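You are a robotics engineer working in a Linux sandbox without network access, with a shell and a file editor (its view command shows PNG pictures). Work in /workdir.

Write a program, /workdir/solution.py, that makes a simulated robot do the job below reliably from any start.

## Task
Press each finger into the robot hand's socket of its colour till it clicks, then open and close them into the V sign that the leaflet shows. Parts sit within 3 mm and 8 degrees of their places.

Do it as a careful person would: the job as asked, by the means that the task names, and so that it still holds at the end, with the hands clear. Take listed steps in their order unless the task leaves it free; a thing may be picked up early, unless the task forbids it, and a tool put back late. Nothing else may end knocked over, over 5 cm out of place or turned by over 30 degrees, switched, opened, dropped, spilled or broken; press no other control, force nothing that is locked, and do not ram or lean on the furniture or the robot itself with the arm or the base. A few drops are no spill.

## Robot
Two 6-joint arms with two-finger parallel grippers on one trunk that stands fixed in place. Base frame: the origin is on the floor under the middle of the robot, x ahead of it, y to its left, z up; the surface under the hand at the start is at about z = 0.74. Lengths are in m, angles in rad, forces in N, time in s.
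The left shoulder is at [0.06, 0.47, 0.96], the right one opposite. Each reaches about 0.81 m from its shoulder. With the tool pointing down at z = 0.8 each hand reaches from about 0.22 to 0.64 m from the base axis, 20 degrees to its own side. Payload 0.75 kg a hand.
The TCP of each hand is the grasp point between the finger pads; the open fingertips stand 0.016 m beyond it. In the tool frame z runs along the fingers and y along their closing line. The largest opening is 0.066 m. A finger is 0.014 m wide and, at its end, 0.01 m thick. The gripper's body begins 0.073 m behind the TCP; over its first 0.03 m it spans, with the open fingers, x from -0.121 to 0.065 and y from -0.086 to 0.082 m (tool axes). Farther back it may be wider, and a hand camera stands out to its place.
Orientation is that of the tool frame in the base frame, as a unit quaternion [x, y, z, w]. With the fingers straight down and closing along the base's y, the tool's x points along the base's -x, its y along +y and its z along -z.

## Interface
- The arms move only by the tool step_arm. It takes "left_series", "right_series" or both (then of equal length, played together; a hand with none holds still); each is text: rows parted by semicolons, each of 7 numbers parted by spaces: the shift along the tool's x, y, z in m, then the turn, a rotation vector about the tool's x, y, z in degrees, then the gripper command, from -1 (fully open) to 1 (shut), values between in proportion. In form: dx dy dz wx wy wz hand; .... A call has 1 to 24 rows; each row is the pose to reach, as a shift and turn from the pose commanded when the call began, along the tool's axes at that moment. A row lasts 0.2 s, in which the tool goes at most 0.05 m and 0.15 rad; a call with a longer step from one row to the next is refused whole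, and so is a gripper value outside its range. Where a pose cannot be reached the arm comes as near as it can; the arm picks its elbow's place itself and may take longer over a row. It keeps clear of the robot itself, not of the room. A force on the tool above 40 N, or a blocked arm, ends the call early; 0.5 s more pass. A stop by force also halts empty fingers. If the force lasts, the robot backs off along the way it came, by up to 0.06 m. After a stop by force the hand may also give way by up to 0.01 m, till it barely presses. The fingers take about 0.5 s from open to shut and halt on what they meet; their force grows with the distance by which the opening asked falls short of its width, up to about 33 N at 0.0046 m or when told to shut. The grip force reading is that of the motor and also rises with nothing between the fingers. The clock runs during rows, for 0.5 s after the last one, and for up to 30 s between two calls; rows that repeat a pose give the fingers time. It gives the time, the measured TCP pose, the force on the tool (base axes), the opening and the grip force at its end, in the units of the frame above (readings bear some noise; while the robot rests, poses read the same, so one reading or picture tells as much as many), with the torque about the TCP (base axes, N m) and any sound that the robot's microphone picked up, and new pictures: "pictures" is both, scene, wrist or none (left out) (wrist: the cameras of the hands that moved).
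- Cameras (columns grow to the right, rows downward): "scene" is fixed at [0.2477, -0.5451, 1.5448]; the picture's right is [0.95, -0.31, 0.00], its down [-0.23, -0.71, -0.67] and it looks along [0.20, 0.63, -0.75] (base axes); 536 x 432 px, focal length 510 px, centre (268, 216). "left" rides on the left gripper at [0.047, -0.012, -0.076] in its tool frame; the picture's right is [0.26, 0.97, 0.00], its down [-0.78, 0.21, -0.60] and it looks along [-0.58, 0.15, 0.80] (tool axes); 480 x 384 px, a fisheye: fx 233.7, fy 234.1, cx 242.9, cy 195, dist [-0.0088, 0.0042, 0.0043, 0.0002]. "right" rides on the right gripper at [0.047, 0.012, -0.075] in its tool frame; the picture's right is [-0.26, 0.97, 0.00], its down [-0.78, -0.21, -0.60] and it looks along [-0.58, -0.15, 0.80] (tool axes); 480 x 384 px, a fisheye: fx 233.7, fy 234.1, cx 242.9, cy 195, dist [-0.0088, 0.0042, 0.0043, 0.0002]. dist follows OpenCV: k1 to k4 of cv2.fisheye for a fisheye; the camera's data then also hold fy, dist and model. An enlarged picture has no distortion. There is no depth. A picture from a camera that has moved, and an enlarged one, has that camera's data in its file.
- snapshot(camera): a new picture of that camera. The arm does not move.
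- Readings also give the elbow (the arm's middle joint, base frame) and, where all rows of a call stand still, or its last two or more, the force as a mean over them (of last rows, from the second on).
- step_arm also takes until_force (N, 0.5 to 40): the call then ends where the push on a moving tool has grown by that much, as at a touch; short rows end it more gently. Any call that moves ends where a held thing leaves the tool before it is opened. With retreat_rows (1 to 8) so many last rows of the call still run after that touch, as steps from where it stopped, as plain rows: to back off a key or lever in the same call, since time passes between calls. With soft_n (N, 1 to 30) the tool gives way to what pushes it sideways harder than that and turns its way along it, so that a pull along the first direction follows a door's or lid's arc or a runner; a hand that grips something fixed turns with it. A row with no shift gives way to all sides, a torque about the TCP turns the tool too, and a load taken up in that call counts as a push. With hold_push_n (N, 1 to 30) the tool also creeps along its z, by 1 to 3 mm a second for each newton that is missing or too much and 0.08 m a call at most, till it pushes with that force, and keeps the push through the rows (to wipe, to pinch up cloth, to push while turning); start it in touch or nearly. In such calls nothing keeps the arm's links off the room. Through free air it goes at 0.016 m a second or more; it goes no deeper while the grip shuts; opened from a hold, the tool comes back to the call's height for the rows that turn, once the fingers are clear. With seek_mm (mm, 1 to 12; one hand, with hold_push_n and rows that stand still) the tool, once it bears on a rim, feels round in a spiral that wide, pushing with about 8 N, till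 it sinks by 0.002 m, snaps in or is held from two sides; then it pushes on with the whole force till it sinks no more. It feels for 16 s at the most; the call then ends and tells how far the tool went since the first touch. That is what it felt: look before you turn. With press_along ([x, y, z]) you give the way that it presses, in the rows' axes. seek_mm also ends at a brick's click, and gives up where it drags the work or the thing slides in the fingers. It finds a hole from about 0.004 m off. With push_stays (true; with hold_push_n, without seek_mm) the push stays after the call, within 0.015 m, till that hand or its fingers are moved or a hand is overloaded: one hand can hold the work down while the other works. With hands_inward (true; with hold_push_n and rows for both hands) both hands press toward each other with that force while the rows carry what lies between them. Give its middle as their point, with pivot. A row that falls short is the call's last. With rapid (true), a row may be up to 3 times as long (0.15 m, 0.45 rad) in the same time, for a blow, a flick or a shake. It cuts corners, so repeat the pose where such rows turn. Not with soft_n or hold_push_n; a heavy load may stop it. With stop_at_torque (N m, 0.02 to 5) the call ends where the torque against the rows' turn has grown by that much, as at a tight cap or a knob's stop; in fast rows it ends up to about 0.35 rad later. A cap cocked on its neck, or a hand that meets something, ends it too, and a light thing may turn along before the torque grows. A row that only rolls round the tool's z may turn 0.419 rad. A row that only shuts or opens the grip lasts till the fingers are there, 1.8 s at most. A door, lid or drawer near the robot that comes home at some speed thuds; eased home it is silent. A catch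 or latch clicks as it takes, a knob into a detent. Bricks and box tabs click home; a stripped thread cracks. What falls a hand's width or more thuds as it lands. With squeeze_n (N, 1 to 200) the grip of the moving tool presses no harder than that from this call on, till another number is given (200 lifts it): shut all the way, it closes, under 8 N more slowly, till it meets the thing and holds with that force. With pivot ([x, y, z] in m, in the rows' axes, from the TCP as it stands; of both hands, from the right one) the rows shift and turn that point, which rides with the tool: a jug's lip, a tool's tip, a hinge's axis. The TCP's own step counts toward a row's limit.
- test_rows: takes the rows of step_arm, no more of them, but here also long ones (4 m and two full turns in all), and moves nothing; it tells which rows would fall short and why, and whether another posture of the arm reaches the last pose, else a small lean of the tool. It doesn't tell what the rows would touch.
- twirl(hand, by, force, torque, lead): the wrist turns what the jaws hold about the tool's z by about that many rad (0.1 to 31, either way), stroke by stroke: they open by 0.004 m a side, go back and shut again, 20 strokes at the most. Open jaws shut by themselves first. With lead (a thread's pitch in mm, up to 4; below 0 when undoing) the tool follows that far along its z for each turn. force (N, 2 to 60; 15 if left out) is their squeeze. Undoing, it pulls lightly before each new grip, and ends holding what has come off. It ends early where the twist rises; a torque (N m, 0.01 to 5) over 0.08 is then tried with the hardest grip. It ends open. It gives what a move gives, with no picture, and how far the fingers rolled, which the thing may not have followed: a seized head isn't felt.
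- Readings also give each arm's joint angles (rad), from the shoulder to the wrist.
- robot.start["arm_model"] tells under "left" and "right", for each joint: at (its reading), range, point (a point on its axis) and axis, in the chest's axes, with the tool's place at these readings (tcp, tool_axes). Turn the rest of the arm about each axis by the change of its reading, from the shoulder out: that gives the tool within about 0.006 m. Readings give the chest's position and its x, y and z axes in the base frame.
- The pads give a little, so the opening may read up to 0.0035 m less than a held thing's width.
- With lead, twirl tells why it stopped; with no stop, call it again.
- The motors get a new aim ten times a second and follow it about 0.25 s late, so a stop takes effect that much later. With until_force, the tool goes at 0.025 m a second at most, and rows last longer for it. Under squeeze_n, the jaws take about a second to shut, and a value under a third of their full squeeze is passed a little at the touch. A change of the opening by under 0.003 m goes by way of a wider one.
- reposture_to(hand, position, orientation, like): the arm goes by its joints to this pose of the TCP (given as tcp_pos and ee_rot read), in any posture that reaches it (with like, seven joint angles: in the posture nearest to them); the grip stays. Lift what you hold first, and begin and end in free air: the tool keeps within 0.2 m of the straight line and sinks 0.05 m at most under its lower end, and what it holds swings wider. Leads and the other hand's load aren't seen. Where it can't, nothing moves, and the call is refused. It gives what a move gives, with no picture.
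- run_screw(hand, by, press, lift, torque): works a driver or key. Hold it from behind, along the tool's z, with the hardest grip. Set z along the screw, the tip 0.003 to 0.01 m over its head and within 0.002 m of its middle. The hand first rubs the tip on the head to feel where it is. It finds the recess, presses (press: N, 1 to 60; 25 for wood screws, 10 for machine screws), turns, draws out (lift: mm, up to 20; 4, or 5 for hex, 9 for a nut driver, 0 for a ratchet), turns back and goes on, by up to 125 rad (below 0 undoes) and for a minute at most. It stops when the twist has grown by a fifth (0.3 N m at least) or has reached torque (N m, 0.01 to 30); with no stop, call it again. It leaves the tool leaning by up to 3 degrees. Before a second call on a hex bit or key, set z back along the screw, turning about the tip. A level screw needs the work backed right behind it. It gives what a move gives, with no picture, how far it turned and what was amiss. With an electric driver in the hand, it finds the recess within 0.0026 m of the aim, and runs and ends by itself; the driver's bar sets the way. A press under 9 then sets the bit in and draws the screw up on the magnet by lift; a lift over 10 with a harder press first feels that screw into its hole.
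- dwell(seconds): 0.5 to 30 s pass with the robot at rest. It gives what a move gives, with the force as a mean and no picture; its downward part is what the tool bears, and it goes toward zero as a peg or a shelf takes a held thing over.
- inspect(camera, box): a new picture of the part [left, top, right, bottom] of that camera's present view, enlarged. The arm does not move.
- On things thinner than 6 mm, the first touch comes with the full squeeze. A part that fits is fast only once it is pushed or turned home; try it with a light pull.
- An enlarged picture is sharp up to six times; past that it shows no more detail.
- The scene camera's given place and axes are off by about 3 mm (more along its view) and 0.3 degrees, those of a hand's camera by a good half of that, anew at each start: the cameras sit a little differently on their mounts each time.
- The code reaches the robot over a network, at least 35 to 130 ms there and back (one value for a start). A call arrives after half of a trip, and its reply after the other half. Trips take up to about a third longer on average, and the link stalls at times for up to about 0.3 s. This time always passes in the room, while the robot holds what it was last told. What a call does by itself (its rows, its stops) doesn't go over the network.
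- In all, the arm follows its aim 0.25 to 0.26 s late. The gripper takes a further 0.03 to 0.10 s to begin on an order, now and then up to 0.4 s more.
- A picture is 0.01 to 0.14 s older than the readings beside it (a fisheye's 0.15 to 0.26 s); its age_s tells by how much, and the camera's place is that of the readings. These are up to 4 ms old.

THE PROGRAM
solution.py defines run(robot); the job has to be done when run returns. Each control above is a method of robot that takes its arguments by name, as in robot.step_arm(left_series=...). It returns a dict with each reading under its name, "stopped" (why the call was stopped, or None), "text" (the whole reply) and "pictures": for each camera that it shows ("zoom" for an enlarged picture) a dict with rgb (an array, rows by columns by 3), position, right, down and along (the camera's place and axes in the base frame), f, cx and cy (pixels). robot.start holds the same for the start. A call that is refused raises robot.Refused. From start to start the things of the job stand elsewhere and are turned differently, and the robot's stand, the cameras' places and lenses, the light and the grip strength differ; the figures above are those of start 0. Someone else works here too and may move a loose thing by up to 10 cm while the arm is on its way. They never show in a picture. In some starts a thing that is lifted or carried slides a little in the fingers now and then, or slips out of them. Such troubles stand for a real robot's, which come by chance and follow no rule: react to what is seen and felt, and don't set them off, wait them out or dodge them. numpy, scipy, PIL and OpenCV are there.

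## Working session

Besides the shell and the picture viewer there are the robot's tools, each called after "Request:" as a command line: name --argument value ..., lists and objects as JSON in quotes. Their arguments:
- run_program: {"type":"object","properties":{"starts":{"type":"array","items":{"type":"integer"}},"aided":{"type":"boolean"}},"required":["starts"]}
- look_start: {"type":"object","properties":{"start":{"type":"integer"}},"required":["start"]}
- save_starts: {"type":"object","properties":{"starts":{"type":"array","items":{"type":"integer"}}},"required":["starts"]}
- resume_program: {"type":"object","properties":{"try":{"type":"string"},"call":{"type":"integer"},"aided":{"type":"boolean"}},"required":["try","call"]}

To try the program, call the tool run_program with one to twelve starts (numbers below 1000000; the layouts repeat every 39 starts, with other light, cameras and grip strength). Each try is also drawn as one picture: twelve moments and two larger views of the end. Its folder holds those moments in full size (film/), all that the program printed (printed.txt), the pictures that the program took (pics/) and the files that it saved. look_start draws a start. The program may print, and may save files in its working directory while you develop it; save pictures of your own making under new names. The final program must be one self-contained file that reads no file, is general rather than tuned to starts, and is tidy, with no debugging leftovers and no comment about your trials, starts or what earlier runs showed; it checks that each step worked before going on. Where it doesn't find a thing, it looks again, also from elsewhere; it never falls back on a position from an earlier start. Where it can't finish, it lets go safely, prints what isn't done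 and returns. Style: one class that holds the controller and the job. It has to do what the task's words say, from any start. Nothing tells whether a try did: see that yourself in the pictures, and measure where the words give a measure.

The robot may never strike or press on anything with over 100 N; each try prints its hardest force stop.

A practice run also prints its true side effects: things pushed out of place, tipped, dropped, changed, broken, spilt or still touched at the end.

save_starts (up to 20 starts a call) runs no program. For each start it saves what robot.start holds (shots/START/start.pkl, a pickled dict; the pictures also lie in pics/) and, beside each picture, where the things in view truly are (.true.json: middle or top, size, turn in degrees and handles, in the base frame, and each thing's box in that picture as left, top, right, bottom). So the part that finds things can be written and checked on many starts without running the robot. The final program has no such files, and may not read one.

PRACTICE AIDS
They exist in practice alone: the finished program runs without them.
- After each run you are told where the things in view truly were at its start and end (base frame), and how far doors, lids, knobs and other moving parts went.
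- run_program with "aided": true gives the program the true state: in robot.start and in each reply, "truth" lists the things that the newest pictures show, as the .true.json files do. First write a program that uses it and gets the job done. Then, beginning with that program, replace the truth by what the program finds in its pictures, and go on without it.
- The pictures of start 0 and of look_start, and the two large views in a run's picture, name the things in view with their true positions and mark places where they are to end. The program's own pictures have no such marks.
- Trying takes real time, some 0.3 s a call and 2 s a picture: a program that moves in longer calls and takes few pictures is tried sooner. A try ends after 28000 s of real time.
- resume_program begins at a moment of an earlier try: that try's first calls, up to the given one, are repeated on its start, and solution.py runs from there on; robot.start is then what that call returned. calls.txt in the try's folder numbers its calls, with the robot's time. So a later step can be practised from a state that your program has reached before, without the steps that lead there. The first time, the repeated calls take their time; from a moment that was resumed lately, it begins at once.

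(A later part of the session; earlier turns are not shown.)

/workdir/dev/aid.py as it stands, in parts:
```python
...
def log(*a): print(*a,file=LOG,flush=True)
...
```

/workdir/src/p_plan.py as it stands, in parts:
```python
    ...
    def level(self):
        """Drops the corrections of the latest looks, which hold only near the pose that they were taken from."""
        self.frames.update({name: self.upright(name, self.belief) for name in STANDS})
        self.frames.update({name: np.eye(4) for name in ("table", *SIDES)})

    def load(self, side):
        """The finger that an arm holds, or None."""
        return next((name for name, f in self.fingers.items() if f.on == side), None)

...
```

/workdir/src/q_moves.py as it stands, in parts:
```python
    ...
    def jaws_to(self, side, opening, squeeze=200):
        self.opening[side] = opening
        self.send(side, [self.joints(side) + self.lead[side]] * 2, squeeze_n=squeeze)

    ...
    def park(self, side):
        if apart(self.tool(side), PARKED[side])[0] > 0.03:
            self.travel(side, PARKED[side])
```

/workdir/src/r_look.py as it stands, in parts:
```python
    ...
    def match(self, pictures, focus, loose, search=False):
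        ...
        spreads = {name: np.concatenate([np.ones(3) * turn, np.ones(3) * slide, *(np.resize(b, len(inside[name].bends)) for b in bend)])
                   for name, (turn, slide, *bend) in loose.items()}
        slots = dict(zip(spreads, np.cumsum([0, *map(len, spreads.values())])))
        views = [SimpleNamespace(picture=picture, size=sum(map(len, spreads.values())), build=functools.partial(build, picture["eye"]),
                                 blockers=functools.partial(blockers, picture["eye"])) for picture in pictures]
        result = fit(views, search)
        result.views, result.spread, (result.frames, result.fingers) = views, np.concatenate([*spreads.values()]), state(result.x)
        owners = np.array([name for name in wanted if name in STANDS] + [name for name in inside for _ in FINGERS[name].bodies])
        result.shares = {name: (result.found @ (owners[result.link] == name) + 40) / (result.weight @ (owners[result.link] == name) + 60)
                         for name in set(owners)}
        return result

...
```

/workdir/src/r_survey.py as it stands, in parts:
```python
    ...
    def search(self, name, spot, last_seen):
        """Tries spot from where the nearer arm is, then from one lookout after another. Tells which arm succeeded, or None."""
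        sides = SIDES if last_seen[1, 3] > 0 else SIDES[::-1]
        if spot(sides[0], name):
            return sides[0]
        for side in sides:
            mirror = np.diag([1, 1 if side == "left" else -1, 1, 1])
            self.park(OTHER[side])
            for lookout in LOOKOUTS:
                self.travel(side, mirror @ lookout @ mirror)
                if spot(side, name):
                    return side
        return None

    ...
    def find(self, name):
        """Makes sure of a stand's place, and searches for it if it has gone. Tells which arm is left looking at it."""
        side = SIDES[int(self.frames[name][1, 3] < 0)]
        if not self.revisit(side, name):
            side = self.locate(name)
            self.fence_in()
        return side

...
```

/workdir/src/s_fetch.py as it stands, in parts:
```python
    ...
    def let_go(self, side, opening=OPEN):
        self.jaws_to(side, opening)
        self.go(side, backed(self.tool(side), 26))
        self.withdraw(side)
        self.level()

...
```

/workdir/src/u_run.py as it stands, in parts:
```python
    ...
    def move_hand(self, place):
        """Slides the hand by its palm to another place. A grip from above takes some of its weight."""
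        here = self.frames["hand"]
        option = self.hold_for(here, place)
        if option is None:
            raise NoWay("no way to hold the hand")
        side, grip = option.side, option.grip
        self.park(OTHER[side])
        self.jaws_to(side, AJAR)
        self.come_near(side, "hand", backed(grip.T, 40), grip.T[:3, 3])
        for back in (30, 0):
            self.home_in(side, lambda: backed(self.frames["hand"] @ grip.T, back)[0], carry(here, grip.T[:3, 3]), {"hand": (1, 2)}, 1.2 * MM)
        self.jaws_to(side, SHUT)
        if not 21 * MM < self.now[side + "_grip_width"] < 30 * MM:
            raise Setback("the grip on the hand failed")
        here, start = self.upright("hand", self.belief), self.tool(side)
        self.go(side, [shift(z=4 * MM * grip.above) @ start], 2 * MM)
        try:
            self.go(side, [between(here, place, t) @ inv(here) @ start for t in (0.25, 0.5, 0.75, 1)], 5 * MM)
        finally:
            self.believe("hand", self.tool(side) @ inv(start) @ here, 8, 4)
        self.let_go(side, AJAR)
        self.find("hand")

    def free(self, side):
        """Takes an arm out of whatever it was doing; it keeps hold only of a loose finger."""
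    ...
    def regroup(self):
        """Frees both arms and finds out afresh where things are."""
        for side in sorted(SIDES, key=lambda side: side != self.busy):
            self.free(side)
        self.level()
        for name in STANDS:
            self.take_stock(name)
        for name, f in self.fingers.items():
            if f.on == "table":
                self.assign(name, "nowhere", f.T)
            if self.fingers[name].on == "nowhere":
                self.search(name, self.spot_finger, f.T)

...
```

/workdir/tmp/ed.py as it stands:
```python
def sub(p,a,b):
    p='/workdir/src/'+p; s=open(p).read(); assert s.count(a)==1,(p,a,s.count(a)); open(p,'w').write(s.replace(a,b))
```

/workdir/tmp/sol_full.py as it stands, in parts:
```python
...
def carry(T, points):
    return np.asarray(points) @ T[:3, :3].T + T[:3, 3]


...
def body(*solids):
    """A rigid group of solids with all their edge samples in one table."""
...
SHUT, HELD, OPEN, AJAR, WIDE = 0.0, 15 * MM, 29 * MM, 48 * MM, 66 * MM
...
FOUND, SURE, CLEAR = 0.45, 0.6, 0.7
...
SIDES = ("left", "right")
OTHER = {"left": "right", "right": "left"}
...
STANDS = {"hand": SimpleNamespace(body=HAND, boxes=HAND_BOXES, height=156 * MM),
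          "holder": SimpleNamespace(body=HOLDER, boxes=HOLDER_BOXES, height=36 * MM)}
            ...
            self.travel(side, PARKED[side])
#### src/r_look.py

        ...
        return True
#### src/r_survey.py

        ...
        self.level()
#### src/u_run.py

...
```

Request:
run_program --starts '[1,21,9,20]' --aided true

```text
start 1: the program ran to its end; ended at 373 s after 143 calls; force stops 0; side effects: none; picture: runs/029_start1/film.png
truly, at the start (base frame, m): printed robot hand middle [0.484, 0.108, 0.818], turned -66.0 degrees; printed index finger middle [0.533, -0.104, 0.78], turned -84.0 degrees; printed long finger middle [0.546, -0.241, 0.78], turned -84.0 degrees; printed ring finger middle [0.542, -0.195, 0.78], turned -84.0 degrees; printed little finger middle [0.528, -0.058, 0.78], turned -84.0 degrees; printed thumb middle [0.537, -0.15, 0.78], turned -84.0 degrees; ring finger tip middle [0.541, -0.188, 0.852], turned to 0.0 degrees (shut 0.0, open 95.0); index finger tip middle [0.534, -0.116, 0.85], turned to 0.0 degrees (shut 0.0, open 95.0); ring finger link middle [0.542, -0.193, 0.814], turned to 0.0 degrees (shut 0.0, open 95.0); thumb tip middle [0.537, -0.15, 0.82], turned to 0.0 degrees (shut 0.0, open 95.0); long finger link middle [0.523, -0.243, 0.795], turned to 85.0 degrees (shut 0.0, open 95.0); long finger tip middle [0.498, -0.248, 0.777], turned to 85.0 degrees (shut 0.0, open 95.0); index finger link middle [0.533, -0.108, 0.814], turned to 0.0 degrees (shut 0.0, open 95.0); little finger link middle [0.51, -0.06, 0.795], turned to 85.0 degrees (shut 0.0, open 95.0); little finger tip middle [0.491, -0.063, 0.782], turned to 85.0 degrees (shut 0.0, open 95.0); new nozzle middle [0.416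, -0.405, 0.766], turned 90.0 degrees
truly, at the end (base frame, m): printed robot hand middle [0.484, 0.108, 0.818], turned -66.0 degrees; printed index finger middle [0.533, -0.104, 0.78], turned -84.0 degrees; printed long finger middle [0.488, 0.098, 0.9], turned -66.0 degrees; printed little finger middle [0.528, -0.058, 0.78], turned -84.0 degrees; printed thumb middle [0.537, -0.149, 0.78], turned -84.0 degrees; long finger link middle [0.468, 0.09, 0.916], turned to 85.5 degrees (shut 0.0, open 95.0); long finger tip middle [0.445, 0.077, 0.899], turned to 84.9 degrees (shut 0.0, open 95.0); index finger tip middle [0.534, -0.116, 0.85], turned to 0.0 degrees (shut 0.0, open 95.0); little finger link middle [0.51, -0.06, 0.795], turned to 85.0 degrees (shut 0.0, open 95.0); index finger link middle [0.533, -0.108, 0.814], turned to 0.0 degrees (shut 0.0, open 95.0); little finger tip middle [0.491, -0.063, 0.782], turned to 85.0 degrees (shut 0.0, open 95.0); thumb tip middle [0.537, -0.149, 0.82], turned to 0.0 degrees (shut 0.0, open 95.0); finger holder middle [0.545, -0.149, 0.758], turned -84.0 degrees; leaflet middle [0.723, -0.057, 0.873], turned -82.0 degrees; yellow plug middle [0.431, 0.327, 0.746], turned 180.0 degrees; blue plug middle [0.476, 0.352, 0.746], turned 180.0 degrees
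truly, parts that move: ring finger tip turns from 0 (shut) to 95 (open) degrees: 0 at the start, 0 to 0 on the way, 0 at the end; index finger tip turns from 0 (shut) to 95 (open) degrees: 0 at the start, 0 to 0 on the way, 0 at the end; ring finger link turns from 0 (shut) to 95 (open) degrees: 0 at the start, 0 to 0 on the way, 0 at the end; thumb tip turns from 0 (shut) to 95 (open) degrees: 0 at the start, 0 to 0 on the way, 0 at the end; long finger link turns from 0 (shut) to 95 (open) degrees: 85 at the start, 85 to 85.9 on the way, 85.5 at the end; long finger tip turns from 0 (shut) to 95 (open) degrees: 85 at the start, 84.9 to 85.3 on the way, 84.9 at the end; index finger link turns from 0 (shut) to 95 (open) degrees: 0 at the start, 0 to 0 on the way, 0 at the end; little finger link turns from 0 (shut) to 95 (open) degrees: 85 at the start, 85 to 85 on the way, 85 at the end
Setback: put down
KeyError('done')

start 21: the program ran to its end; ended at 424 s after 159 calls; force stops 0; side effects: none; picture: runs/029_start21/film.png
truly, at the start (base frame, m): printed robot hand middle [0.436, 0.13, 0.818], turned -96.0 degrees; printed index finger middle [0.456, -0.06, 0.78], turned -77.0 degrees; printed long finger middle [0.488, -0.194, 0.78], turned -77.0 degrees; printed ring finger middle [0.478, -0.149, 0.78], turned -77.0 degrees; printed little finger middle [0.445, -0.015, 0.78], turned -77.0 degrees; printed thumb middle [0.467, -0.104, 0.78], turned -77.0 degrees; index finger tip middle [0.459, -0.071, 0.85], turned to 0.0 degrees (shut 0.0, open 95.0); ring finger tip middle [0.476, -0.142, 0.852], turned to 0.0 degrees (shut 0.0, open 95.0); thumb tip middle [0.467, -0.104, 0.82], turned to 0.0 degrees (shut 0.0, open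 95.0); index finger link middle [0.457, -0.064, 0.814], turned to 0.0 degrees (shut 0.0, open 95.0); ring finger link middle [0.477, -0.147, 0.814], turned to 0.0 degrees (shut 0.0, open 95.0); little finger link middle [0.428, -0.019, 0.795], turned to 85.0 degrees (shut 0.0, open 95.0); little finger tip middle [0.41, -0.025, 0.782], turned to 85.0 degrees (shut 0.0, open 95.0); long finger link middle [0.465, -0.199, 0.795], turned to 85.0 degrees (shut 0.0, open 95.0); long finger tip middle [0.441, -0.207, 0.777], turned to 85.0 degrees (shut 0.0, open 95.0); finger holder middle [0.475, -0.103, 0.758], turned -77.0 degrees
truly, at the end (base frame, m): printed robot hand middle [0.436, 0.13, 0.818], turned -97.0 degrees; printed index finger middle [0.456, -0.061, 0.78], turned -77.0 degrees; printed long finger middle [0.487, -0.195, 0.78], turned -77.0 degrees; printed ring finger middle [0.477, -0.15, 0.78], turned -77.0 degrees; printed little finger middle [0.444, -0.016, 0.78], turned -77.0 degrees; printed thumb middle [0.405, 0.071, 0.838], turned -97.0 degrees; thumb tip middle [0.405, 0.071, 0.878], turned to 0.5 degrees (shut 0.0, open 95.0); index finger tip middle [0.458, -0.072, 0.85], turned to 0.0 degrees (shut 0.0, open 95.0); index finger link middle [0.456, -0.065, 0.814], turned to 0.0 degrees (shut 0.0, open 95.0); little finger tip middle [0.409, -0.026, 0.782], turned to 85.0 degrees (shut 0.0, open 95.0); little finger link middle [0.427, -0.02, 0.795], turned to 85.0 degrees (shut 0.0, open 95.0); ring finger tip middle [0.475, -0.143, 0.852], turned to 0.0 degrees (shut 0.0, open 95.0); ring finger link middle [0.476, -0.148, 0.814], turned to 0.0 degrees (shut 0.0, open 95.0); finger holder middle [0.474, -0.103, 0.758], turned -77.0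 degrees; long finger link middle [0.464, -0.2, 0.795], turned to 85.0 degrees (shut 0.0, open 95.0); long finger tip middle [0.441, -0.208, 0.778], turned to 85.0 degrees (shut 0.0, open 95.0)
truly, parts that move: index finger tip turns from 0 (shut) to 95 (open) degrees: 0 at the start, 0 to 0 on the way, 0 at the end; ring finger tip turns from 0 (shut) to 95 (open) degrees: 0 at the start, 0 to 0 on the way, 0 at the end; thumb tip turns from 0 (shut) to 95 (open) degrees: 0 at the start, 0 to 0.8 on the way, 0.5 at the end; index finger link turns from 0 (shut) to 95 (open) degrees: 0 at the start, 0 to 0 on the way, 0 at the end; ring finger link turns from 0 (shut) to 95 (open) degrees: 0 at the start, 0 to 0 on the way, 0 at the end; little finger link turns from 0 (shut) to 95 (open) degrees: 85 at the start, 85 to 85 on the way, 85 at the end; little finger tip turns from 0 (shut) to 95 (open) degrees: 85 at the start, 85 to 85 on the way, 85 at the end; long finger link turns from 0 (shut) to 95 (open) degrees: 85 at the start, 85 to 85 on the way, 85 at the end
Setback: the orange finger slipped out
KeyError('done')

start 9: the program ran to its end; ended at 328 s after 130 calls; force stops 0; side effects: none; picture: runs/029_start9/film.png
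truly, at the start (base frame, m): printed robot hand middle [0.469, 0.207, 0.818], turned -54.0 degrees; printed index finger middle [0.418, -0.053, 0.78], turned -57.0 degrees; printed long finger middle [0.491, -0.169, 0.78], turned -57.0 degrees; printed ring finger middle [0.467, -0.13, 0.78], turned -57.0 degrees; printed little finger middle [0.392, -0.014, 0.78], turned -57.0 degrees; printed thumb middle [0.442, -0.091, 0.78], turned -57.0 degrees; index finger tip middle [0.424, -0.063, 0.85], turned to 0.0 degrees (shut 0.0, open 95.0); ring finger tip middle [0.463, -0.124, 0.852], turned to 0.0 degrees (shut 0.0, open 95.0); thumb tip middle [0.442, -0.091, 0.82], turned to 0.0 degrees (shut 0.0, open 95.0); index finger link middle [0.42, -0.056, 0.814], turned to 0.0 degrees (shut 0.0, open 95.0); ring finger link middle [0.466, -0.128, 0.814], turned to 0.0 degrees (shut 0.0, open 95.0); little finger link middle [0.377, -0.023, 0.795], turned to 85.0 degrees (shut 0.0, open 95.0); little finger tip middle [0.363, -0.035, 0.782], turned to 85.0 degrees (shut 0.0, open 95.0); long finger link middle [0.472, -0.181, 0.795], turned to 85.0 degrees (shut 0.0, open 95.0); long finger tip middle [0.452, -0.197, 0.777], turned to 85.0 degrees (shut 0.0, open 95.0); finger holder middle [0.449, -0.087, 0.758], turned -57.0 degrees
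truly, at the end (base frame, m): printed robot hand middle [0.469, 0.207, 0.818], turned -54.0 degrees; printed index finger middle [0.417, -0.053, 0.78], turned -58.0 degrees; printed long finger middle [0.49, -0.17, 0.78], turned -58.0 degrees; printed ring finger middle [0.461, 0.218, 0.9], turned -54.0 degrees; printed little finger middle [0.392, -0.014, 0.78], turned -58.0 degrees; printed thumb middle [0.441, -0.092, 0.78], turned -58.0 degrees; ring finger tip middle [0.456, 0.223, 0.972], turned to 1.1 degrees (shut 0.0, open 95.0); ring finger link middle [0.46, 0.22, 0.935], turned to 1.2 degrees (shut 0.0, open 95.0); index finger tip middle [0.423, -0.063, 0.85], turned to 0.0 degrees (shut 0.0, open 95.0); index finger link middle [0.419, -0.057, 0.814], turned to 0.0 degrees (shut 0.0, open 95.0); thumb tip middle [0.441, -0.092, 0.82], turned to 0.0 degrees (shut 0.0, open 95.0); little finger link middle [0.377, -0.024, 0.794], turned to 87.2 degrees (shut 0.0, open 95.0); little finger tip middle [0.363, -0.035, 0.781], turned to 85.0 degrees (shut 0.0, open 95.0); finger holder middle [0.448, -0.088, 0.758], turned -58.0 degrees; long finger link middle [0.47, -0.183, 0.795], turned to 85.0 degrees (shut 0.0, open 95.0); long finger tip middle [0.45, -0.197, 0.777], turned to 85.0 degrees (shut 0.0, open 95.0)
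truly, parts that move: index finger tip turns from 0 (shut) to 95 (open) degrees: 0 at the start, 0 to 0 on the way, 0 at the end; ring finger tip turns from 0 (shut) to 95 (open) degrees: 0 at the start, 0 to 1.1 on the way, 1.1 at the end; thumb tip turns from 0 (shut) to 95 (open) degrees: 0 at the start, 0 to 0 on the way, 0 at the end; index finger link turns from 0 (shut) to 95 (open) degrees: 0 at the start, 0 to 0 on the way, 0 at the end; ring finger link turns from 0 (shut) to 95 (open) degrees: 0 at the start, 0 to 1.2 on the way, 1.2 at the end; little finger link turns from 0 (shut) to 95 (open) degrees: 85 at the start, 85 to 87.2 on the way, 87.2 at the end; little finger tip turns from 0 (shut) to 95 (open) degrees: 85 at the start, 85 to 85 on the way, 85 at the end; long finger link turns from 0 (shut) to 95 (open) degrees: 85 at the start, 85 to 85 on the way, 85 at the end
Setback: the right camera doesn't find the green
Setback: the green finger slipped out
KeyError('done')

start 20: the program ran to its end; ended at 745 s after 170 calls; force stops 0; side effects: wh little on the floor; picture: runs/029_start20/film.png
truly, at the start (base frame, m): printed robot hand middle [0.4, 0.079, 0.818], turned -19.0 degrees; printed index finger middle [0.324, -0.137, 0.78], turned -66.0 degrees; printed long finger middle [0.379, -0.263, 0.78], turned -66.0 degrees; printed ring finger middle [0.361, -0.221, 0.78], turned -66.0 degrees; printed little finger middle [0.305, -0.095, 0.78], turned -66.0 degrees; printed thumb middle [0.343, -0.179, 0.78], turned -66.0 degrees; ring finger tip middle [0.358, -0.214, 0.852], turned to 0.0 degrees (shut 0.0, open 95.0); ring finger link middle [0.36, -0.218, 0.814], turned to 0.0 degrees (shut 0.0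, open 95.0); index finger tip middle [0.329, -0.147, 0.85], turned to 0.0 degrees (shut 0.0, open 95.0); long finger link middle [0.358, -0.272, 0.795], turned to 85.0 degrees (shut 0.0, open 95.0); thumb tip middle [0.343, -0.179, 0.82], turned to 0.0 degrees (shut 0.0, open 95.0); long finger tip middle [0.336, -0.284, 0.777], turned to 85.0 degrees (shut 0.0, open 95.0); index finger link middle [0.326, -0.14, 0.814], turned to 0.0 degrees (shut 0.0, open 95.0); finger holder middle [0.35, -0.175, 0.758], turned -66.0 degrees; little finger link middle [0.289, -0.102, 0.795], turned to 85.0 degrees (shut 0.0, open 95.0); green plug middle [0.291, 0.235, 0.746], turned 180.0 degrees
truly, at the end (base frame, m): printed robot hand middle [0.4, 0.079, 0.818], turned -19.0 degrees; printed index finger middle [0.324, -0.136, 0.78], turned -66.0 degrees; printed long finger middle [0.379, -0.263, 0.78], turned -66.0 degrees; printed ring finger middle [0.361, -0.221, 0.78], turned -66.0 degrees; printed thumb middle [0.343, -0.178, 0.78], turned -66.0 degrees; index finger tip middle [0.329, -0.147, 0.85], turned to 0.0 degrees (shut 0.0, open 95.0); index finger link middle [0.326, -0.14, 0.814], turned to 0.0 degrees (shut 0.0, open 95.0); ring finger tip middle [0.358, -0.214, 0.852], turned to 0.0 degrees (shut 0.0, open 95.0); thumb tip middle [0.343, -0.178, 0.82], turned to 0.0 degrees (shut 0.0, open 95.0); ring finger link middle [0.36, -0.218, 0.814], turned to 0.0 degrees (shut 0.0, open 95.0); finger holder middle [0.35, -0.175, 0.758], turned -66.0 degrees; long finger link middle [0.358, -0.272, 0.795], turned to 85.0 degrees (shut 0.0, open 95.0); long finger tip middle [0.336, -0.284, 0.777], turned to 85.0 degrees (shut 0.0, open 95.0); red plug middle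 [0.336, 0.262, 0.746], turned 180.0 degrees; green plug middle [0.291, 0.235, 0.746], turned 180.0 degrees; blue plug middle [0.426, 0.252, 0.746], turned 180.0 degrees
truly, parts that move: ring finger tip turns from 0 (shut) to 95 (open) degrees: 0 at the start, 0 to 0 on the way, 0 at the end; ring finger link turns from 0 (shut) to 95 (open) degrees: 0 at the start, 0 to 0 on the way, 0 at the end; index finger tip turns from 0 (shut) to 95 (open) degrees: 0 at the start, 0 to 0 on the way, 0 at the end; long finger link turns from 0 (shut) to 95 (open) degrees: 85 at the start, 85 to 85 on the way, 85 at the end; thumb tip turns from 0 (shut) to 95 (open) degrees: 0 at the start, 0 to 0 on the way, 0 at the end; long finger tip turns from 0 (shut) to 95 (open) degrees: 85 at the start, 85 to 85 on the way, 85 at the end; index finger link turns from 0 (shut) to 95 (open) degrees: 0 at the start, 0 to 0 on the way, 0 at the end; little finger link turns from 0 (shut) to 95 (open) degrees: 85 at the start, 85 to 85.7 on the way, 85.7 at the end
Setback: the blue finger slipped out
Setback: no way to set the blue finger in
Setback: no way to set the blue finger in
```

```bash
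cd /workdir; for s in 1 21 9; do echo "=== $s"; grep -v -E '^  #' runs/029_start$s/trace.txt | sed -n '/DROP\|put_down/,$p' | cut -c1-190 | grep -v -E "^> (travel|park|withdraw)|learnt|toolerr" | head -48; done
```

```text
=== 1
> put_down yellow [call 36]
> let_go right [call 39]
SETBACK Traceback (most recent call last):
  File "/workdir/dev/aid.py", line 52, in g
    log('>',n,*[x for x in a if isinstance(x,(str,int,float))],'[call %d]'%s.robot.n); s.dump(); return f(s,*a,**k)
                                                                                                        ~^^^^^^^^^^
  File "SOL", line 1618, in come_near
    self.travel(side, base @ way[0])
    ~~~~~~~~~~~^^^^^^^^^^^^^^^^^^^^^
  File "solution.py", line 18, in travel
    s.armed=False; s.put_down(s.load(side)); raise Setback('put down')
                                             ^^^^^^^^^^^^^^^^^^^^^^^^^
aid.Setback: put down

> regroup [call 42]
> take_stock hand [call 42]
> revisit left hand [call 42]
> recognise left hand [call 46]
  ov031 L hand S share 0.83 n 1475 x -0.1 -0.5 -0.3 0.4 0.7 -1.2 | err 0.1 0.2 0.2 0.3 0.1 0.4 1.5s
  ov032 L hand S share 0.62 n 825 x -0.0 -0.5 -0.3 0.5 0.7 -1.4 | err 0.1 0.2 0.3 0.5 0.1 0.6 1.5s
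> take_stock holder [call 47]
> revisit right holder [call 47]
> recognise right holder [call 51]
  ov033 R holder S share 0.92 n 2482 x 0.2 0.2 0.1 0.4 -1.2 -0.6 | err 0.1 0.1 0.1 0.2 0.1 0.2 1.5s
  ov034 R holder S share 0.33 n 884 x 1.0 -9.7 -0.1 15.6 -0.0 0.4 | err 0.2 0.2 0.2 0.4 0.2 0.5 2.0s
  ov035 R holder+blue S share 0.92 n 2106 blu 0.91 x 0.2 0.3 0.1 -0.2 -2.0 -0.3 -0.2 0.4 -0.0 -0.0 0.0 -0.2 -0.2 0.8 | err 0.1 0.2 0.2 0.4 0.1 0.4 1.2 0.7 0.7 0.3 0.5 0.7 1.7 1.2 1.4s
  ov036 R holder+red S share 0.91 n 2537 red 0.86 x -0.0 -0.0 -0.1 -0.1 -0.3 0.1 0.2 -0.0 -0.2 -0.0 -0.0 0.3 0.3 0.1 | err 0.1 0.1 0.1 0.2 0.1 0.2 1.3 0.2 1.2 0.3 0.5 0.7 1.8 2.6 1.8s
  ov037 R holder+orange S share 0.91 n 2282 ora 0.90 x -0.0 0.0 -0.1 -0.1 -0.4 0.1 -0.1 0.3 -0.1 0.0 0.1 -0.1 0.5 | err 0.1 0.2 0.1 0.2 0.1 0.2 0.6 1.1 1.2 0.3 0.5 0.7 1.3 1.3s
  ov038 R holder+green S share 0.92 n 2194 gre 0.84 x -0.1 0.0 -0.0 0.0 -0.1 -0.1 0.1 -0.0 -0.1 0.0 0.0 0.4 0.2 0.4 | err 0.1 0.2 0.1 0.3 0.1 0.3 1.3 0.2 1.1 0.3 0.4 0.6 1.7 2.3 1.3s
> spot_finger right yellow [call 56]
  ov039 R yellow S share 0.89 n 919 yel 0.89 x -0.9 1.1 0.7 0.7 1.7 -1.0 2.2 -0.8 | err 1.1 0.9 0.8 0.2 0.5 0.8 0.9 0.8 1.0s
  ov040 R yellow S share 0.24 n 251 yel 0.26 x -4.0 0.0 0.1 1.7 2.1 0.4 -4.6 -5.0 | err 1.4 2.2 2.0 1.5 1.4 1.4 2.0 1.6 0.7s
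  ov041 R yellow S share 0.27 n 269 yel 0.30 x -1.3 -0.1 3.4 0.5 -0.5 -0.5 0.3 5.6 | err 0.9 1.5 1.6 0.6 1.2 1.8 3.2 2.3 0.7s
  ov042 R yellow S share 0.29 n 293 yel 0.31 x 8.9 3.7 -2.6 -0.0 0.2 -3.4 -2.3 -1.9 | err 1.4 1.5 1.4 1.2 1.4 1.7 1.7 2.1 0.7s
  ov043 R yellow S share 0.88 n 911 yel 0.88 x -0.6 1.4 24.5 5.3 0.9 -0.9 2.0 -0.6 | err 1.1 0.9 0.8 0.2 0.5 0.8 0.9 0.8 0.6s
  ov044 R yellow S share 0.35 n 354 yel 0.38 x -0.0 14.2 -0.3 -5.7 1.2 -0.0 4.3 -3.9 | err 1.1 1.1 1.3 0.3 1.1 1.9 3.3 3.3 0.7s
foresee 0 ['yellow'] []
plan yellow 7.1 Re2y-87>Lk1x17 10s
> pick yellow [call 58]
> take yellow right [call 58]
> come_near right table [call 59]
  ov045 R table S share 0.83 n 866 x 0.6 -0.9 -0.1 -1.0 2.7 -2.1 | err 0.6 0.6 0.3 0.2 0.2 0.5 4.2s
  ov046 R table  share 0.81 n 927 x 0.3 0.3 0.2 -0.5 0.1 -0.6 | err 0.4 0.5 0.2 0.2 0.1 0.3 1.4s
  ov047 R table  share 0.77 n 957 x 0.1 -0.2 -0.1 0.6 -0.4 0.2 | err 0.4 0.4 0.2 0.1 0.1 0.3 0.3s
  ov048 R table+yellow  share 0.83 n 1057 yel 0.83 x 0.0 -0.1 0.1 -0.4 -0.3 -0.3 0.1 -0.3 0.4 -0.1 -0.0 -0.0 0.8 -1.5 | err 0.9 0.9 0.9 0.7 0.8 0.7 1.0 1.0 1.0 0.7 0.7 0.7 0.5 0.4 0.6s
       yellow table bends [88.  82.9] true [85.9, 85.0]
> home_in right 0.001 [call 67]
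  ov049 R table+yellow  share 0.78 n 1076 yel 0.78 x -0.0 -0.0 0.0 -0.2 0.1 -0.1 -0.0 -0.1 0.0 -0.0 0.0 -0.0 0.1 -0.0 | err 0.9 0.9 0.9 0.7 0.8 0.7 1.0 0.9 0.9 0.7 0.7 0.7 0.5 0.3 0.2s
=== 21
DROP right [ 0.4754 -0.1072  0.8919]
plan orange 6.6 Rheld>Lk0x-90>Re1x40 5s
> pass_on orange [call 41]
SETBACK Traceback (most recent call last):
  File "/workdir/dev/aid.py", line 90, in send
    try: Job.send(s,side,aims,**k)
         ~~~~~~~~^^^^^^^^^^^^^^^^^
  File "SOL", line 1302, in send
    self.notice(self.now)
    ~~~~~~~~~~~^^^^^^^^^^
  File "SOL", line 990, in notice
    raise Setback("the %s finger slipped out" % name)
aid.Setback: the orange finger slipped out

> regroup [call 42]
> take_stock hand [call 42]
> revisit left hand [call 42]
> recognise left hand [call 46]
  ov043 L hand S share 0.87 n 1119 x -0.8 -1.1 0.2 5.2 0.9 3.4 | err 0.1 0.1 0.2 0.1 0.3 0.4 1.7s
  ov044 L hand S share 0.66 n 910 x -0.8 -1.1 0.2 5.2 0.8 3.4 | err 0.2 0.1 0.2 0.1 0.4 0.5 0.7s
  ov045 L hand+orange S share 0.65 n 1224 ora 0.14 x -0.4 -0.6 0.0 1.5 0.2 0.9 -0.0 0.2 -0.0 0.1 0.0 1.4 -0.1 | err 0.1 0.1 0.1 0.2 0.3 0.4 0.8 1.4 1.5 0.5 0.5 0.8 2.8 1.3s
> take_stock holder [call 48]
> revisit right holder [call 48]
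> recognise right holder [call 52]
  ov046 R holder S share 0.87 n 1225 x -0.1 0.3 -0.1 -2.2 0.4 -0.2 | err 0.2 0.3 0.2 0.5 0.2 0.5 3.8s
  ov047 R holder S share 0.30 n 396 x 4.6 -3.7 3.1 16.1 1.0 -2.5 | err 0.3 0.9 0.4 1.2 0.6 1.3 1.5s
  ov048 R holder+blue S share 0.85 n 707 blu 0.67 x -0.5 0.9 0.2 -0.4 -2.5 -1.6 0.0 0.0 0.0 0.0 0.0 0.0 0.0 0.0 | err 0.4 0.5 0.4 1.2 0.3 1.3 1.5 1.5 1.5 0.5 0.5 2.0 3.0 3.0 5.6s
  ov049 R holder+red S share 0.87 n 1254 red 0.67 x 0.2 -0.3 -0.5 -1.4 -0.5 1.7 0.0 0.0 0.0 0.0 0.0 0.0 0.0 -0.0 | err 0.1 0.3 0.2 0.7 0.2 0.5 1.5 1.5 1.5 0.5 0.5 2.0 3.0 3.0 4.5s
  ov050 R holder+orange S share 0.80 n 1171 ora 0.21 x -0.0 -0.1 -0.0 -0.0 -0.4 0.3 -0.0 -0.0 0.0 0.0 0.0 0.1 0.0 | err 0.2 0.3 0.3 0.6 0.2 0.5 1.5 1.5 1.5 0.5 0.5 1.8 3.0 1.6s
  ov051 R holder+green S share 0.87 n 1064 gre 0.79 x -0.0 -0.6 0.2 -0.1 -0.6 0.2 -0.0 0.0 0.0 -0.1 0.1 0.5 -0.1 -0.3 | err 0.5 0.5 0.5 0.8 0.4 0.9 1.3 0.6 1.3 0.4 0.5 0.7 1.8 2.3 2.0s
  ov052 R holder+yellow S share 0.87 n 706 yel 0.87 x -0.1 0.6 0.1 0.8 -0.1 -0.6 0.2 0.1 -0.0 -0.0 -0.0 -0.0 0.2 -0.5 | err 0.4 0.7 0.6 1.5 0.6 1.4 1.3 0.9 0.9 0.5 0.5 1.0 2.1 1.7 1.1s
> spot_finger right orange [call 58]
  ov053 R orange S share 0.88 n 277 ora 0.87 x 0.4 -1.0 1.2 1.1 0.2 -0.2 -0.6 | err 3.3 1.6 1.8 1.3 1.8 2.5 2.3 1.3s
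  ov054 R orange S share 0.86 n 272 ora 0.86 x -0.0 -1.3 -1.3 -0.6 0.4 -1.3 -1.3 | err 3.2 1.7 1.7 1.3 1.9 2.5 2.3 0.4s
  ov055 R orange S share 0.56 n 188 ora 0.59 x 1.3 -3.8 0.0 -2.3 0.3 -0.8 1.0 | err 3.2 1.9 2.6 1.3 0.6 2.6 3.4 0.2s
  ov056 R orange S share 0.58 n 196 ora 0.61 x -0.7 -3.6 -2.2 -2.2 1.7 -1.6 0.6 | err 4.2 2.1 2.3 1.3 0.7 2.6 3.3 0.2s
  ov057 R orange S share 0.61 n 201 ora 0.63 x -2.1 -0.9 -0.8 0.7 2.0 -0.1 -9.1 | err 2.6 3.4 0.9 1.3 0.5 2.6 6.0 0.2s
  ov058 R orange S share 0.84 n 256 ora 0.84 x 1.0 1.6 0.3 2.2 1.1 -1.2 -5.9 | err 4.1 2.5 1.1 1.5 0.6 2.6 4.1 0.2s
foresee 0 ['orange'] []
plan orange 7.9 Rs1y-90>Le1y50 7s
> pick orange [call 60]
> take orange right [call 60]
> come_near right table [call 61]
  ov059 R table S share 0.77 n 862 x 1.0 -0.7 0.5 1.1 3.5 0.0 | err 0.8 0.4 0.1 0.1 0.2 0.3 2.9s
  ov060 R table  share 0.89 n 1039 x 0.3 1.5 0.5 2.3 -0.4 -0.1 | err 0.5 0.4 0.1 0.1 0.1 0.2 0.4s
  ov061 R table  share 0.83 n 961 x -0.1 0.3 -0.1 -1.3 0.4 -0.0 | err 0.7 0.3 0.1 0.1 0.1 0.2 0.6s
  ov062 R table+orange  share 0.81 n 949 ora 0.81 x -0.1 -0.0 0.1 -0.2 -0.6 0.1 -0.5 -0.0 0.3 -0.0 -0.1 0.0 0.6 | err 0.9 0.9 0.9 0.7 0.7 0.7 1.1 0.9 0.9 0.7 0.7 0.7 0.5 1.0s
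       orange table bends [0.6] true [None, 0.1]
=== 9
DROP right [0.392  0.0285 0.956 ]
> check_hold green [call 46]
  ov022 R green S share 0.08 n 34 gre 0.16 x 0.3 -3.1 0.1 3.1 -0.3 1.6 5.1 0.1 | err 1.0 1.6 1.4 1.3 0.9 2.3 1.0 1.0 1.5s
  ov023 R green S share 0.15 n 144 gre 0.18 x 0.0 19.0 -1.3 8.7 0.6 12.1 -21.4 -0.1 | err 1.3 0.6 1.9 1.1 2.2 1.6 1.9 1.8 1.0s
SETBACK Traceback (most recent call last):
  File "SOL", line 1652, in check_hold
    self.look([side], self.tool(side)[:3, 3], {name: SLIPPED}, search=True)
    ~~~~~~~~~^^^^^^^^^^^^^^^^^^^^^^^^^^^^^^^^^^^^^^^^^^^^^^^^^^^^^^^^^^^^^^
  File "/workdir/dev/aid.py", line 71, in look
    r=Job.look(s,eyes,focus,loose,search); side=eyes[0]
  File "SOL", line 1471, in look
    raise Setback("the %s camera doesn't find the %s" % (eyes[0], " and ".join(loose)))
aid.Setback: the right camera doesn't find the green

> regroup [call 47]
> take_stock hand [call 47]
> revisit left hand [call 47]
SETBACK Traceback (most recent call last):
  File "/workdir/dev/aid.py", line 90, in send
    try: Job.send(s,side,aims,**k)
         ~~~~~~~~^^^^^^^^^^^^^^^^^
  File "SOL", line 1302, in send
    self.notice(self.now)
    ~~~~~~~~~~~^^^^^^^^^^
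  File "SOL", line 990, in notice
    raise Setback("the %s finger slipped out" % name)
aid.Setback: the green finger slipped out

> regroup [call 48]
> take_stock hand [call 48]
> revisit left hand [call 48]
> recognise left hand [call 51]
  ov024 L hand S share 0.85 n 974 x -0.4 -0.3 0.1 1.3 0.9 -1.3 | err 0.2 0.1 0.2 0.1 0.4 0.5 1.0s
  ov025 L hand S share 0.52 n 890 x -0.2 -0.2 -0.1 1.0 1.5 -1.1 | err 0.1 0.1 0.2 0.1 0.4 0.5 1.1s
  ov026 L hand+green S share 0.51 n 689 gre 0.16 x -0.3 -0.1 0.0 -0.6 1.3 -1.3 -0.1 1.0 -0.0 0.0 0.0 2.0 -0.1 -0.2 | err 0.2 0.2 0.4 0.3 0.8 0.7 1.3 1.1 1.5 0.5 0.5 1.0 1.9 2.4 1.0s
> take_stock holder [call 53]
> revisit right holder [call 53]
> recognise right holder [call 57]
  ov027 R holder S share 0.91 n 1184 x 0.6 0.2 -0.7 -0.7 -1.1 1.9 | err 0.2 0.3 0.1 0.2 0.2 0.5 1.2s
  ov028 R holder S share 0.28 n 373 x 2.2 -3.9 -0.9 12.1 6.4 3.9 | err 1.0 1.0 0.4 0.6 0.6 1.6 1.3s
  ov029 R holder+blue S share 0.92 n 585 blu 0.67 x 0.4 0.9 -0.1 -1.5 -0.7 1.3 0.0 0.0 0.0 0.0 0.0 0.0 0.0 0.0 | err 0.3 0.3 0.2 0.4 0.4 0.6 1.5 1.5 1.5 0.5 0.5 2.0 3.0 3.0 0.9s
  ov030 R holder+red S share 0.86 n 1063 red 0.67 x -0.0 -0.3 -0.2 -0.1 -0.8 0.6 0.0 0.0 0.0 0.0 0.0 0.0 0.0 0.0 | err 0.2 0.3 0.1 0.3 0.2 0.5 1.5 1.5 1.5 0.5 0.5 2.0 3.0 3.0 1.9s
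  ov031 R holder+orange S share 0.89 n 1101 ora 0.88 x -0.1 -0.5 -0.1 -0.2 -0.3 -0.5 -0.1 -0.2 0.1 -0.1 -0.1 0.7 0.0 | err 0.3 0.4 0.1 0.3 0.2 0.7 1.4 1.4 1.4 0.4 0.4 0.9 3.0 1.1s
  ov032 R holder+green S share 0.69 n 861 gre 0.13 x -0.1 0.1 0.0 -0.1 -0.1 0.0 0.1 -0.1 0.0 -0.0 -0.0 -0.0 0.1 0.0 | err 0.3 0.4 0.2 0.2 0.3 0.7 1.4 1.5 1.5 0.5 0.5 1.8 2.8 3.0 1.6s
  ov033 R holder+yellow S share 0.86 n 581 yel 0.87 x -0.1 0.4 0.2 -0.1 0.0 -0.4 -0.3 -0.1 0.1 0.0 0.0 0.5 -0.7 -0.2 | err 1.0 1.0 0.5 0.6 0.8 1.4 1.4 1.1 0.9 0.5 0.5 1.5 2.1 1.8 0.8s
> spot_finger right green [call 63]
> spot_finger right green [call 66]
  ov034 R green S share 0.85 n 556 gre 0.84 x 1.0 -1.0 -1.1 -1.9 -1.1 -0.6 -0.1 -3.4 | err 2.3 1.6 0.2 0.5 1.0 2.4 4.3 3.5 1.7s
```

View /workdir/runs/029_start20/film.png

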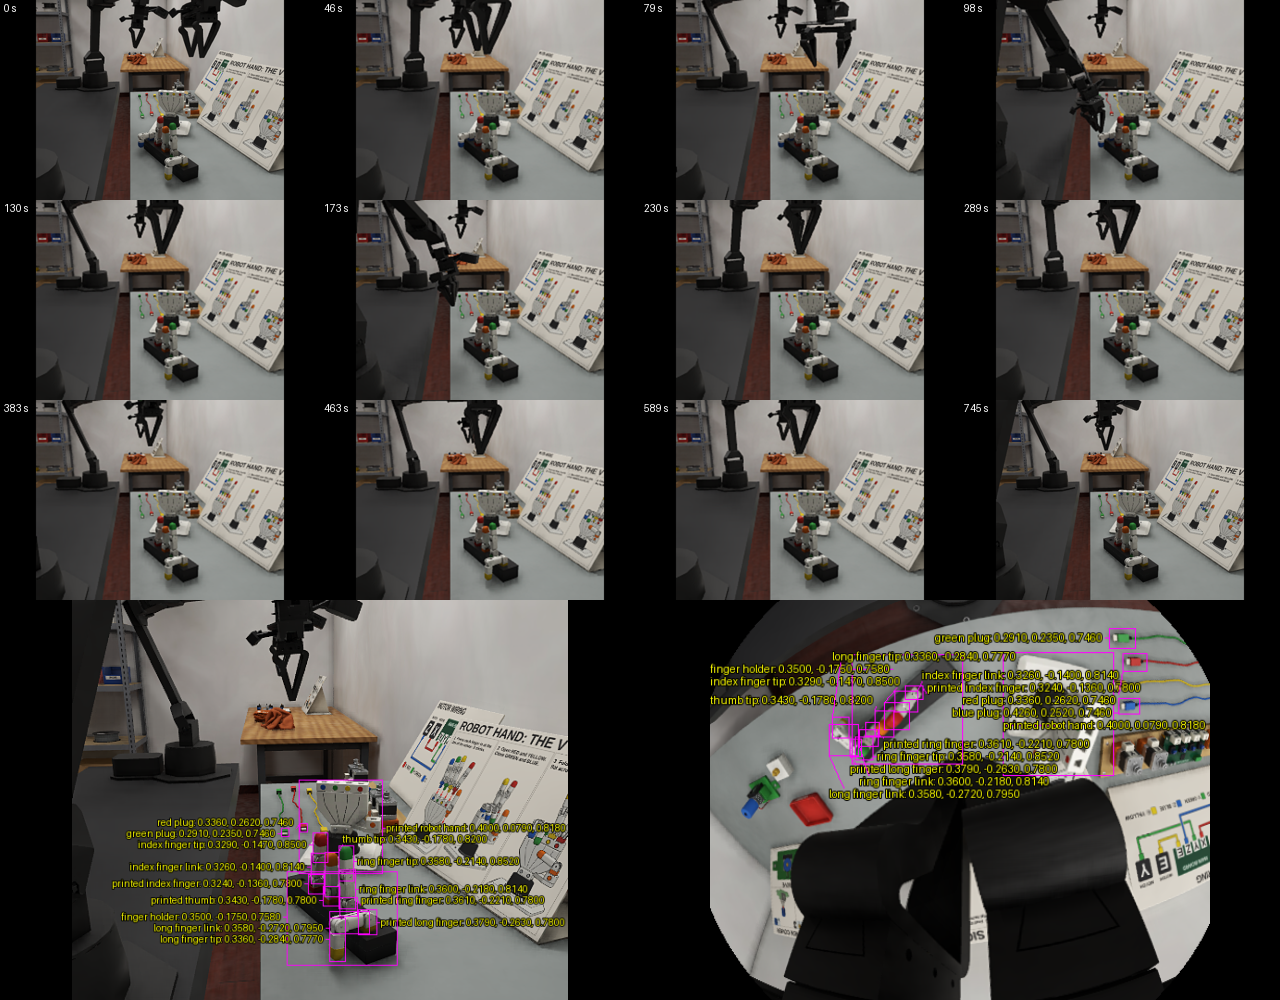

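View /workdir/runs/029_start21/ov049.jpg

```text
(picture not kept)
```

```bash
cd /workdir; grep -v -E '^  #' runs/029_start20/trace.txt | sed -n '/DROP/,$p' | cut -c1-100 | grep -E "spot_finger|share|DROP" | awk '{print $1,$2,$3,$4,$5,$6,$7,$8}' | sed -n '1,200p' | awk '/blue S/{n++; if($6>m)m=$6; next} {print} END{print n, "max share", m}' | head -60
```

```text
DROP right [ 0.3045 -0.0978 0.8134]  
ov018 L hand S share 0.76 n 900
ov019 L hand S share 0.43 n 750
ov021 R holder S share 0.94 n 661
ov022 R holder S share 0.28 n 284
ov024 R holder+red S share 0.95 n 480
ov025 R holder+orange S share 0.95 n 626
ov026 R holder+green S share 0.95 n 705
ov027 R holder+yellow S share 0.93 n 483
> spot_finger left blue [call 54]  
> spot_finger left blue [call 63]  
> spot_finger left blue [call 69]  
> spot_finger left blue [call 75]  
> spot_finger left blue [call 81]  
> spot_finger right blue [call 87]  
> spot_finger right blue [call 93]  
> spot_finger right blue [call 96]  
> spot_finger right blue [call 100]  
ov196 L hand S share 0.76 n 889
ov197 L hand S share 0.43 n 767
ov199 R holder S share 0.95 n 664
ov200 R holder S share 0.38 n 383
ov202 R holder+red S share 0.93 n 475
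ov203 R holder+orange S share 0.95 n 632
ov204 R holder+green S share 0.95 n 706
ov205 R holder+yellow S share 0.91 n 472
> spot_finger left blue [call 121]  
173 max share 0.72
```

```bash
cd /workdir; grep -E "blue S" runs/029_start20/trace.txt | awk '$6>0.5{print $1,$2,$3,$6,$8}' | head -20; grep -E " (orange|green|yellow) S" runs/029_start{1,9,21}/trace.txt | grep -v "+" | awk '$7>0.55{print $2,$3,$4,$7,$9}' | head -30 | tr '\n' ';'
```

```text
ov017 R blue 0.88 593
ov020 L hand+blue 0.72 655
ov198 L hand+blue 0.68 643
ov328 R blue 0.51 106
ov030 R yellow 0.80 483;ov039 R yellow 0.89 919;ov043 R yellow 0.88 911;ov051 R yellow 0.77 930;ov052 R yellow 0.69 838;ov053 R yellow 0.67 801;ov065 L yellow 0.62 463;ov066 L yellow 0.61 455;ov069 L yellow 0.70 502;ov021 R green 0.90 430;ov034 R green 0.85 556;ov035 R green 0.59 379;ov036 R green 0.60 385;ov037 R green 0.71 452;ov046 L green 0.88 1086;ov049 L green 0.82 997;ov042 R orange 0.83 506;ov053 R orange 0.88 277;ov054 R orange 0.86 272;ov055 R orange 0.56 188;ov056 R orange 0.58 196;ov057 R orange 0.61 201;ov058 R orange 0.84 256;ov067 R orange 0.80 1009;ov068 R orange 0.75 945;ov075 L orange 0.88 743;ov079 L orange 0.88 681;
```

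```bash
cd /workdir; export OMP_NUM_THREADS=1 OPENBLAS_NUM_THREADS=1; python - <<'E'
import sys; sys.path.insert(0,'tmp')
from ed import sub
sub('r_look.py','''        result.shares = {name: (result.found @ (owners[result.link] == name) + 40) / (result.weight @ (owners[result.link] == name) + 60)
                         for name in set(owners)}
''','''        owned = {name: owners[result.link] == name for name in set(owners)}
        result.shares = {name: (result.found @ own + 60 * FOUND) / (result.weight @ own + 60) for name, own in owned.items()}
''')
sub('r_survey.py','''        self.park(OTHER[side])
        points = carry(self.frames[name], STANDS[name].body.point[::40])
''','''        self.park(OTHER[side])
        if not self.load(side):
            self.jaws_to(side, WIDE)
        points = carry(self.frames[name], STANDS[name].body.point[::40])
''')
sub('r_survey.py','''        side = SIDES[int(self.frames[name][1, 3] < 0)]
        if not self.revisit''','''        side = SIDES[int(self.frames[name][1, 3] < 0)]
        side = OTHER[side] if self.load(side) else side
        if not self.revisit''')
sub('u_run.py','''            self.free(side)
        self.level()
''','''            self.free(side)
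            if not self.load(side):
                self.jaws_to(side, WIDE)
        self.level()
''')
sub('r_survey.py','''        if not self.load(side):
            self.jaws_to(side, WIDE)
        points''','''        points''')
sub('u_run.py','''        self.let_go(side, AJAR)
        self.find("hand")''','''        self.let_go(side, AJAR)
        self.jaws_to(side, WIDE)
        self.find("hand")''')
E
cat > build.py <<'E'
import glob,re
s=''.join(open(f).read() for f in sorted(glob.glob('/workdir/src/*.py')))
s=''.join(l for l in s.splitlines(True) if not l.lstrip().startswith('log('))
open('/workdir/tmp/sol_clean.py','w').write(s)
print(len(s.splitlines()),'lines; longest',max(map(len,s.splitlines())))
E
python build.py; ./bak.sh; cp tmp/sol_dev.py solution.py; cat solution.py; cat tr.sh ts.sh
```

```text
1946 lines; longest 153
import sys; sys.path.insert(0,'/workdir/dev')
from aid import *
def run(robot):
    j=Dev(Spy(robot))
    try: j.run()
    except Exception as e:
        log(traceback.format_exc()); print(repr(e))
    j.dump()
#!/bin/bash
# tr.sh RUN [from-regex]: compact trace
d=$(ls -d /workdir/runs/$1* | head -1)
grep -v '^  #.*rows.*ff [0-9.-]*$' $d/trace.txt | grep -v '^> \(travel\|park\|withdraw\|home_in\|come_near\)' | sed 's/ | err.*$//' | grep -v '^ *~*^*~*$\|aid.py\|log(' | cut -c1-${W:-200}
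#!/bin/bash
# stroke summary
./tr.sh $1 | grep '^plan\|bends\|reach\|Setback\|heard\|stopped\|learnt' | sed 's/ seat.*//; s/^ *//' | awk '/^reach/{printf "  %s/%s/%s\n",$2,$4,$6; next} /bends/{sub(/^.*bends /,""); printf "%s%s", (last?"\n":""), $0; last=0; b=1; printf " ; "; next} {print "\n" $0}' | grep -v '^$' | sed 's/true //g; s/  */ /g' | cut -c1-${W:-260}
```

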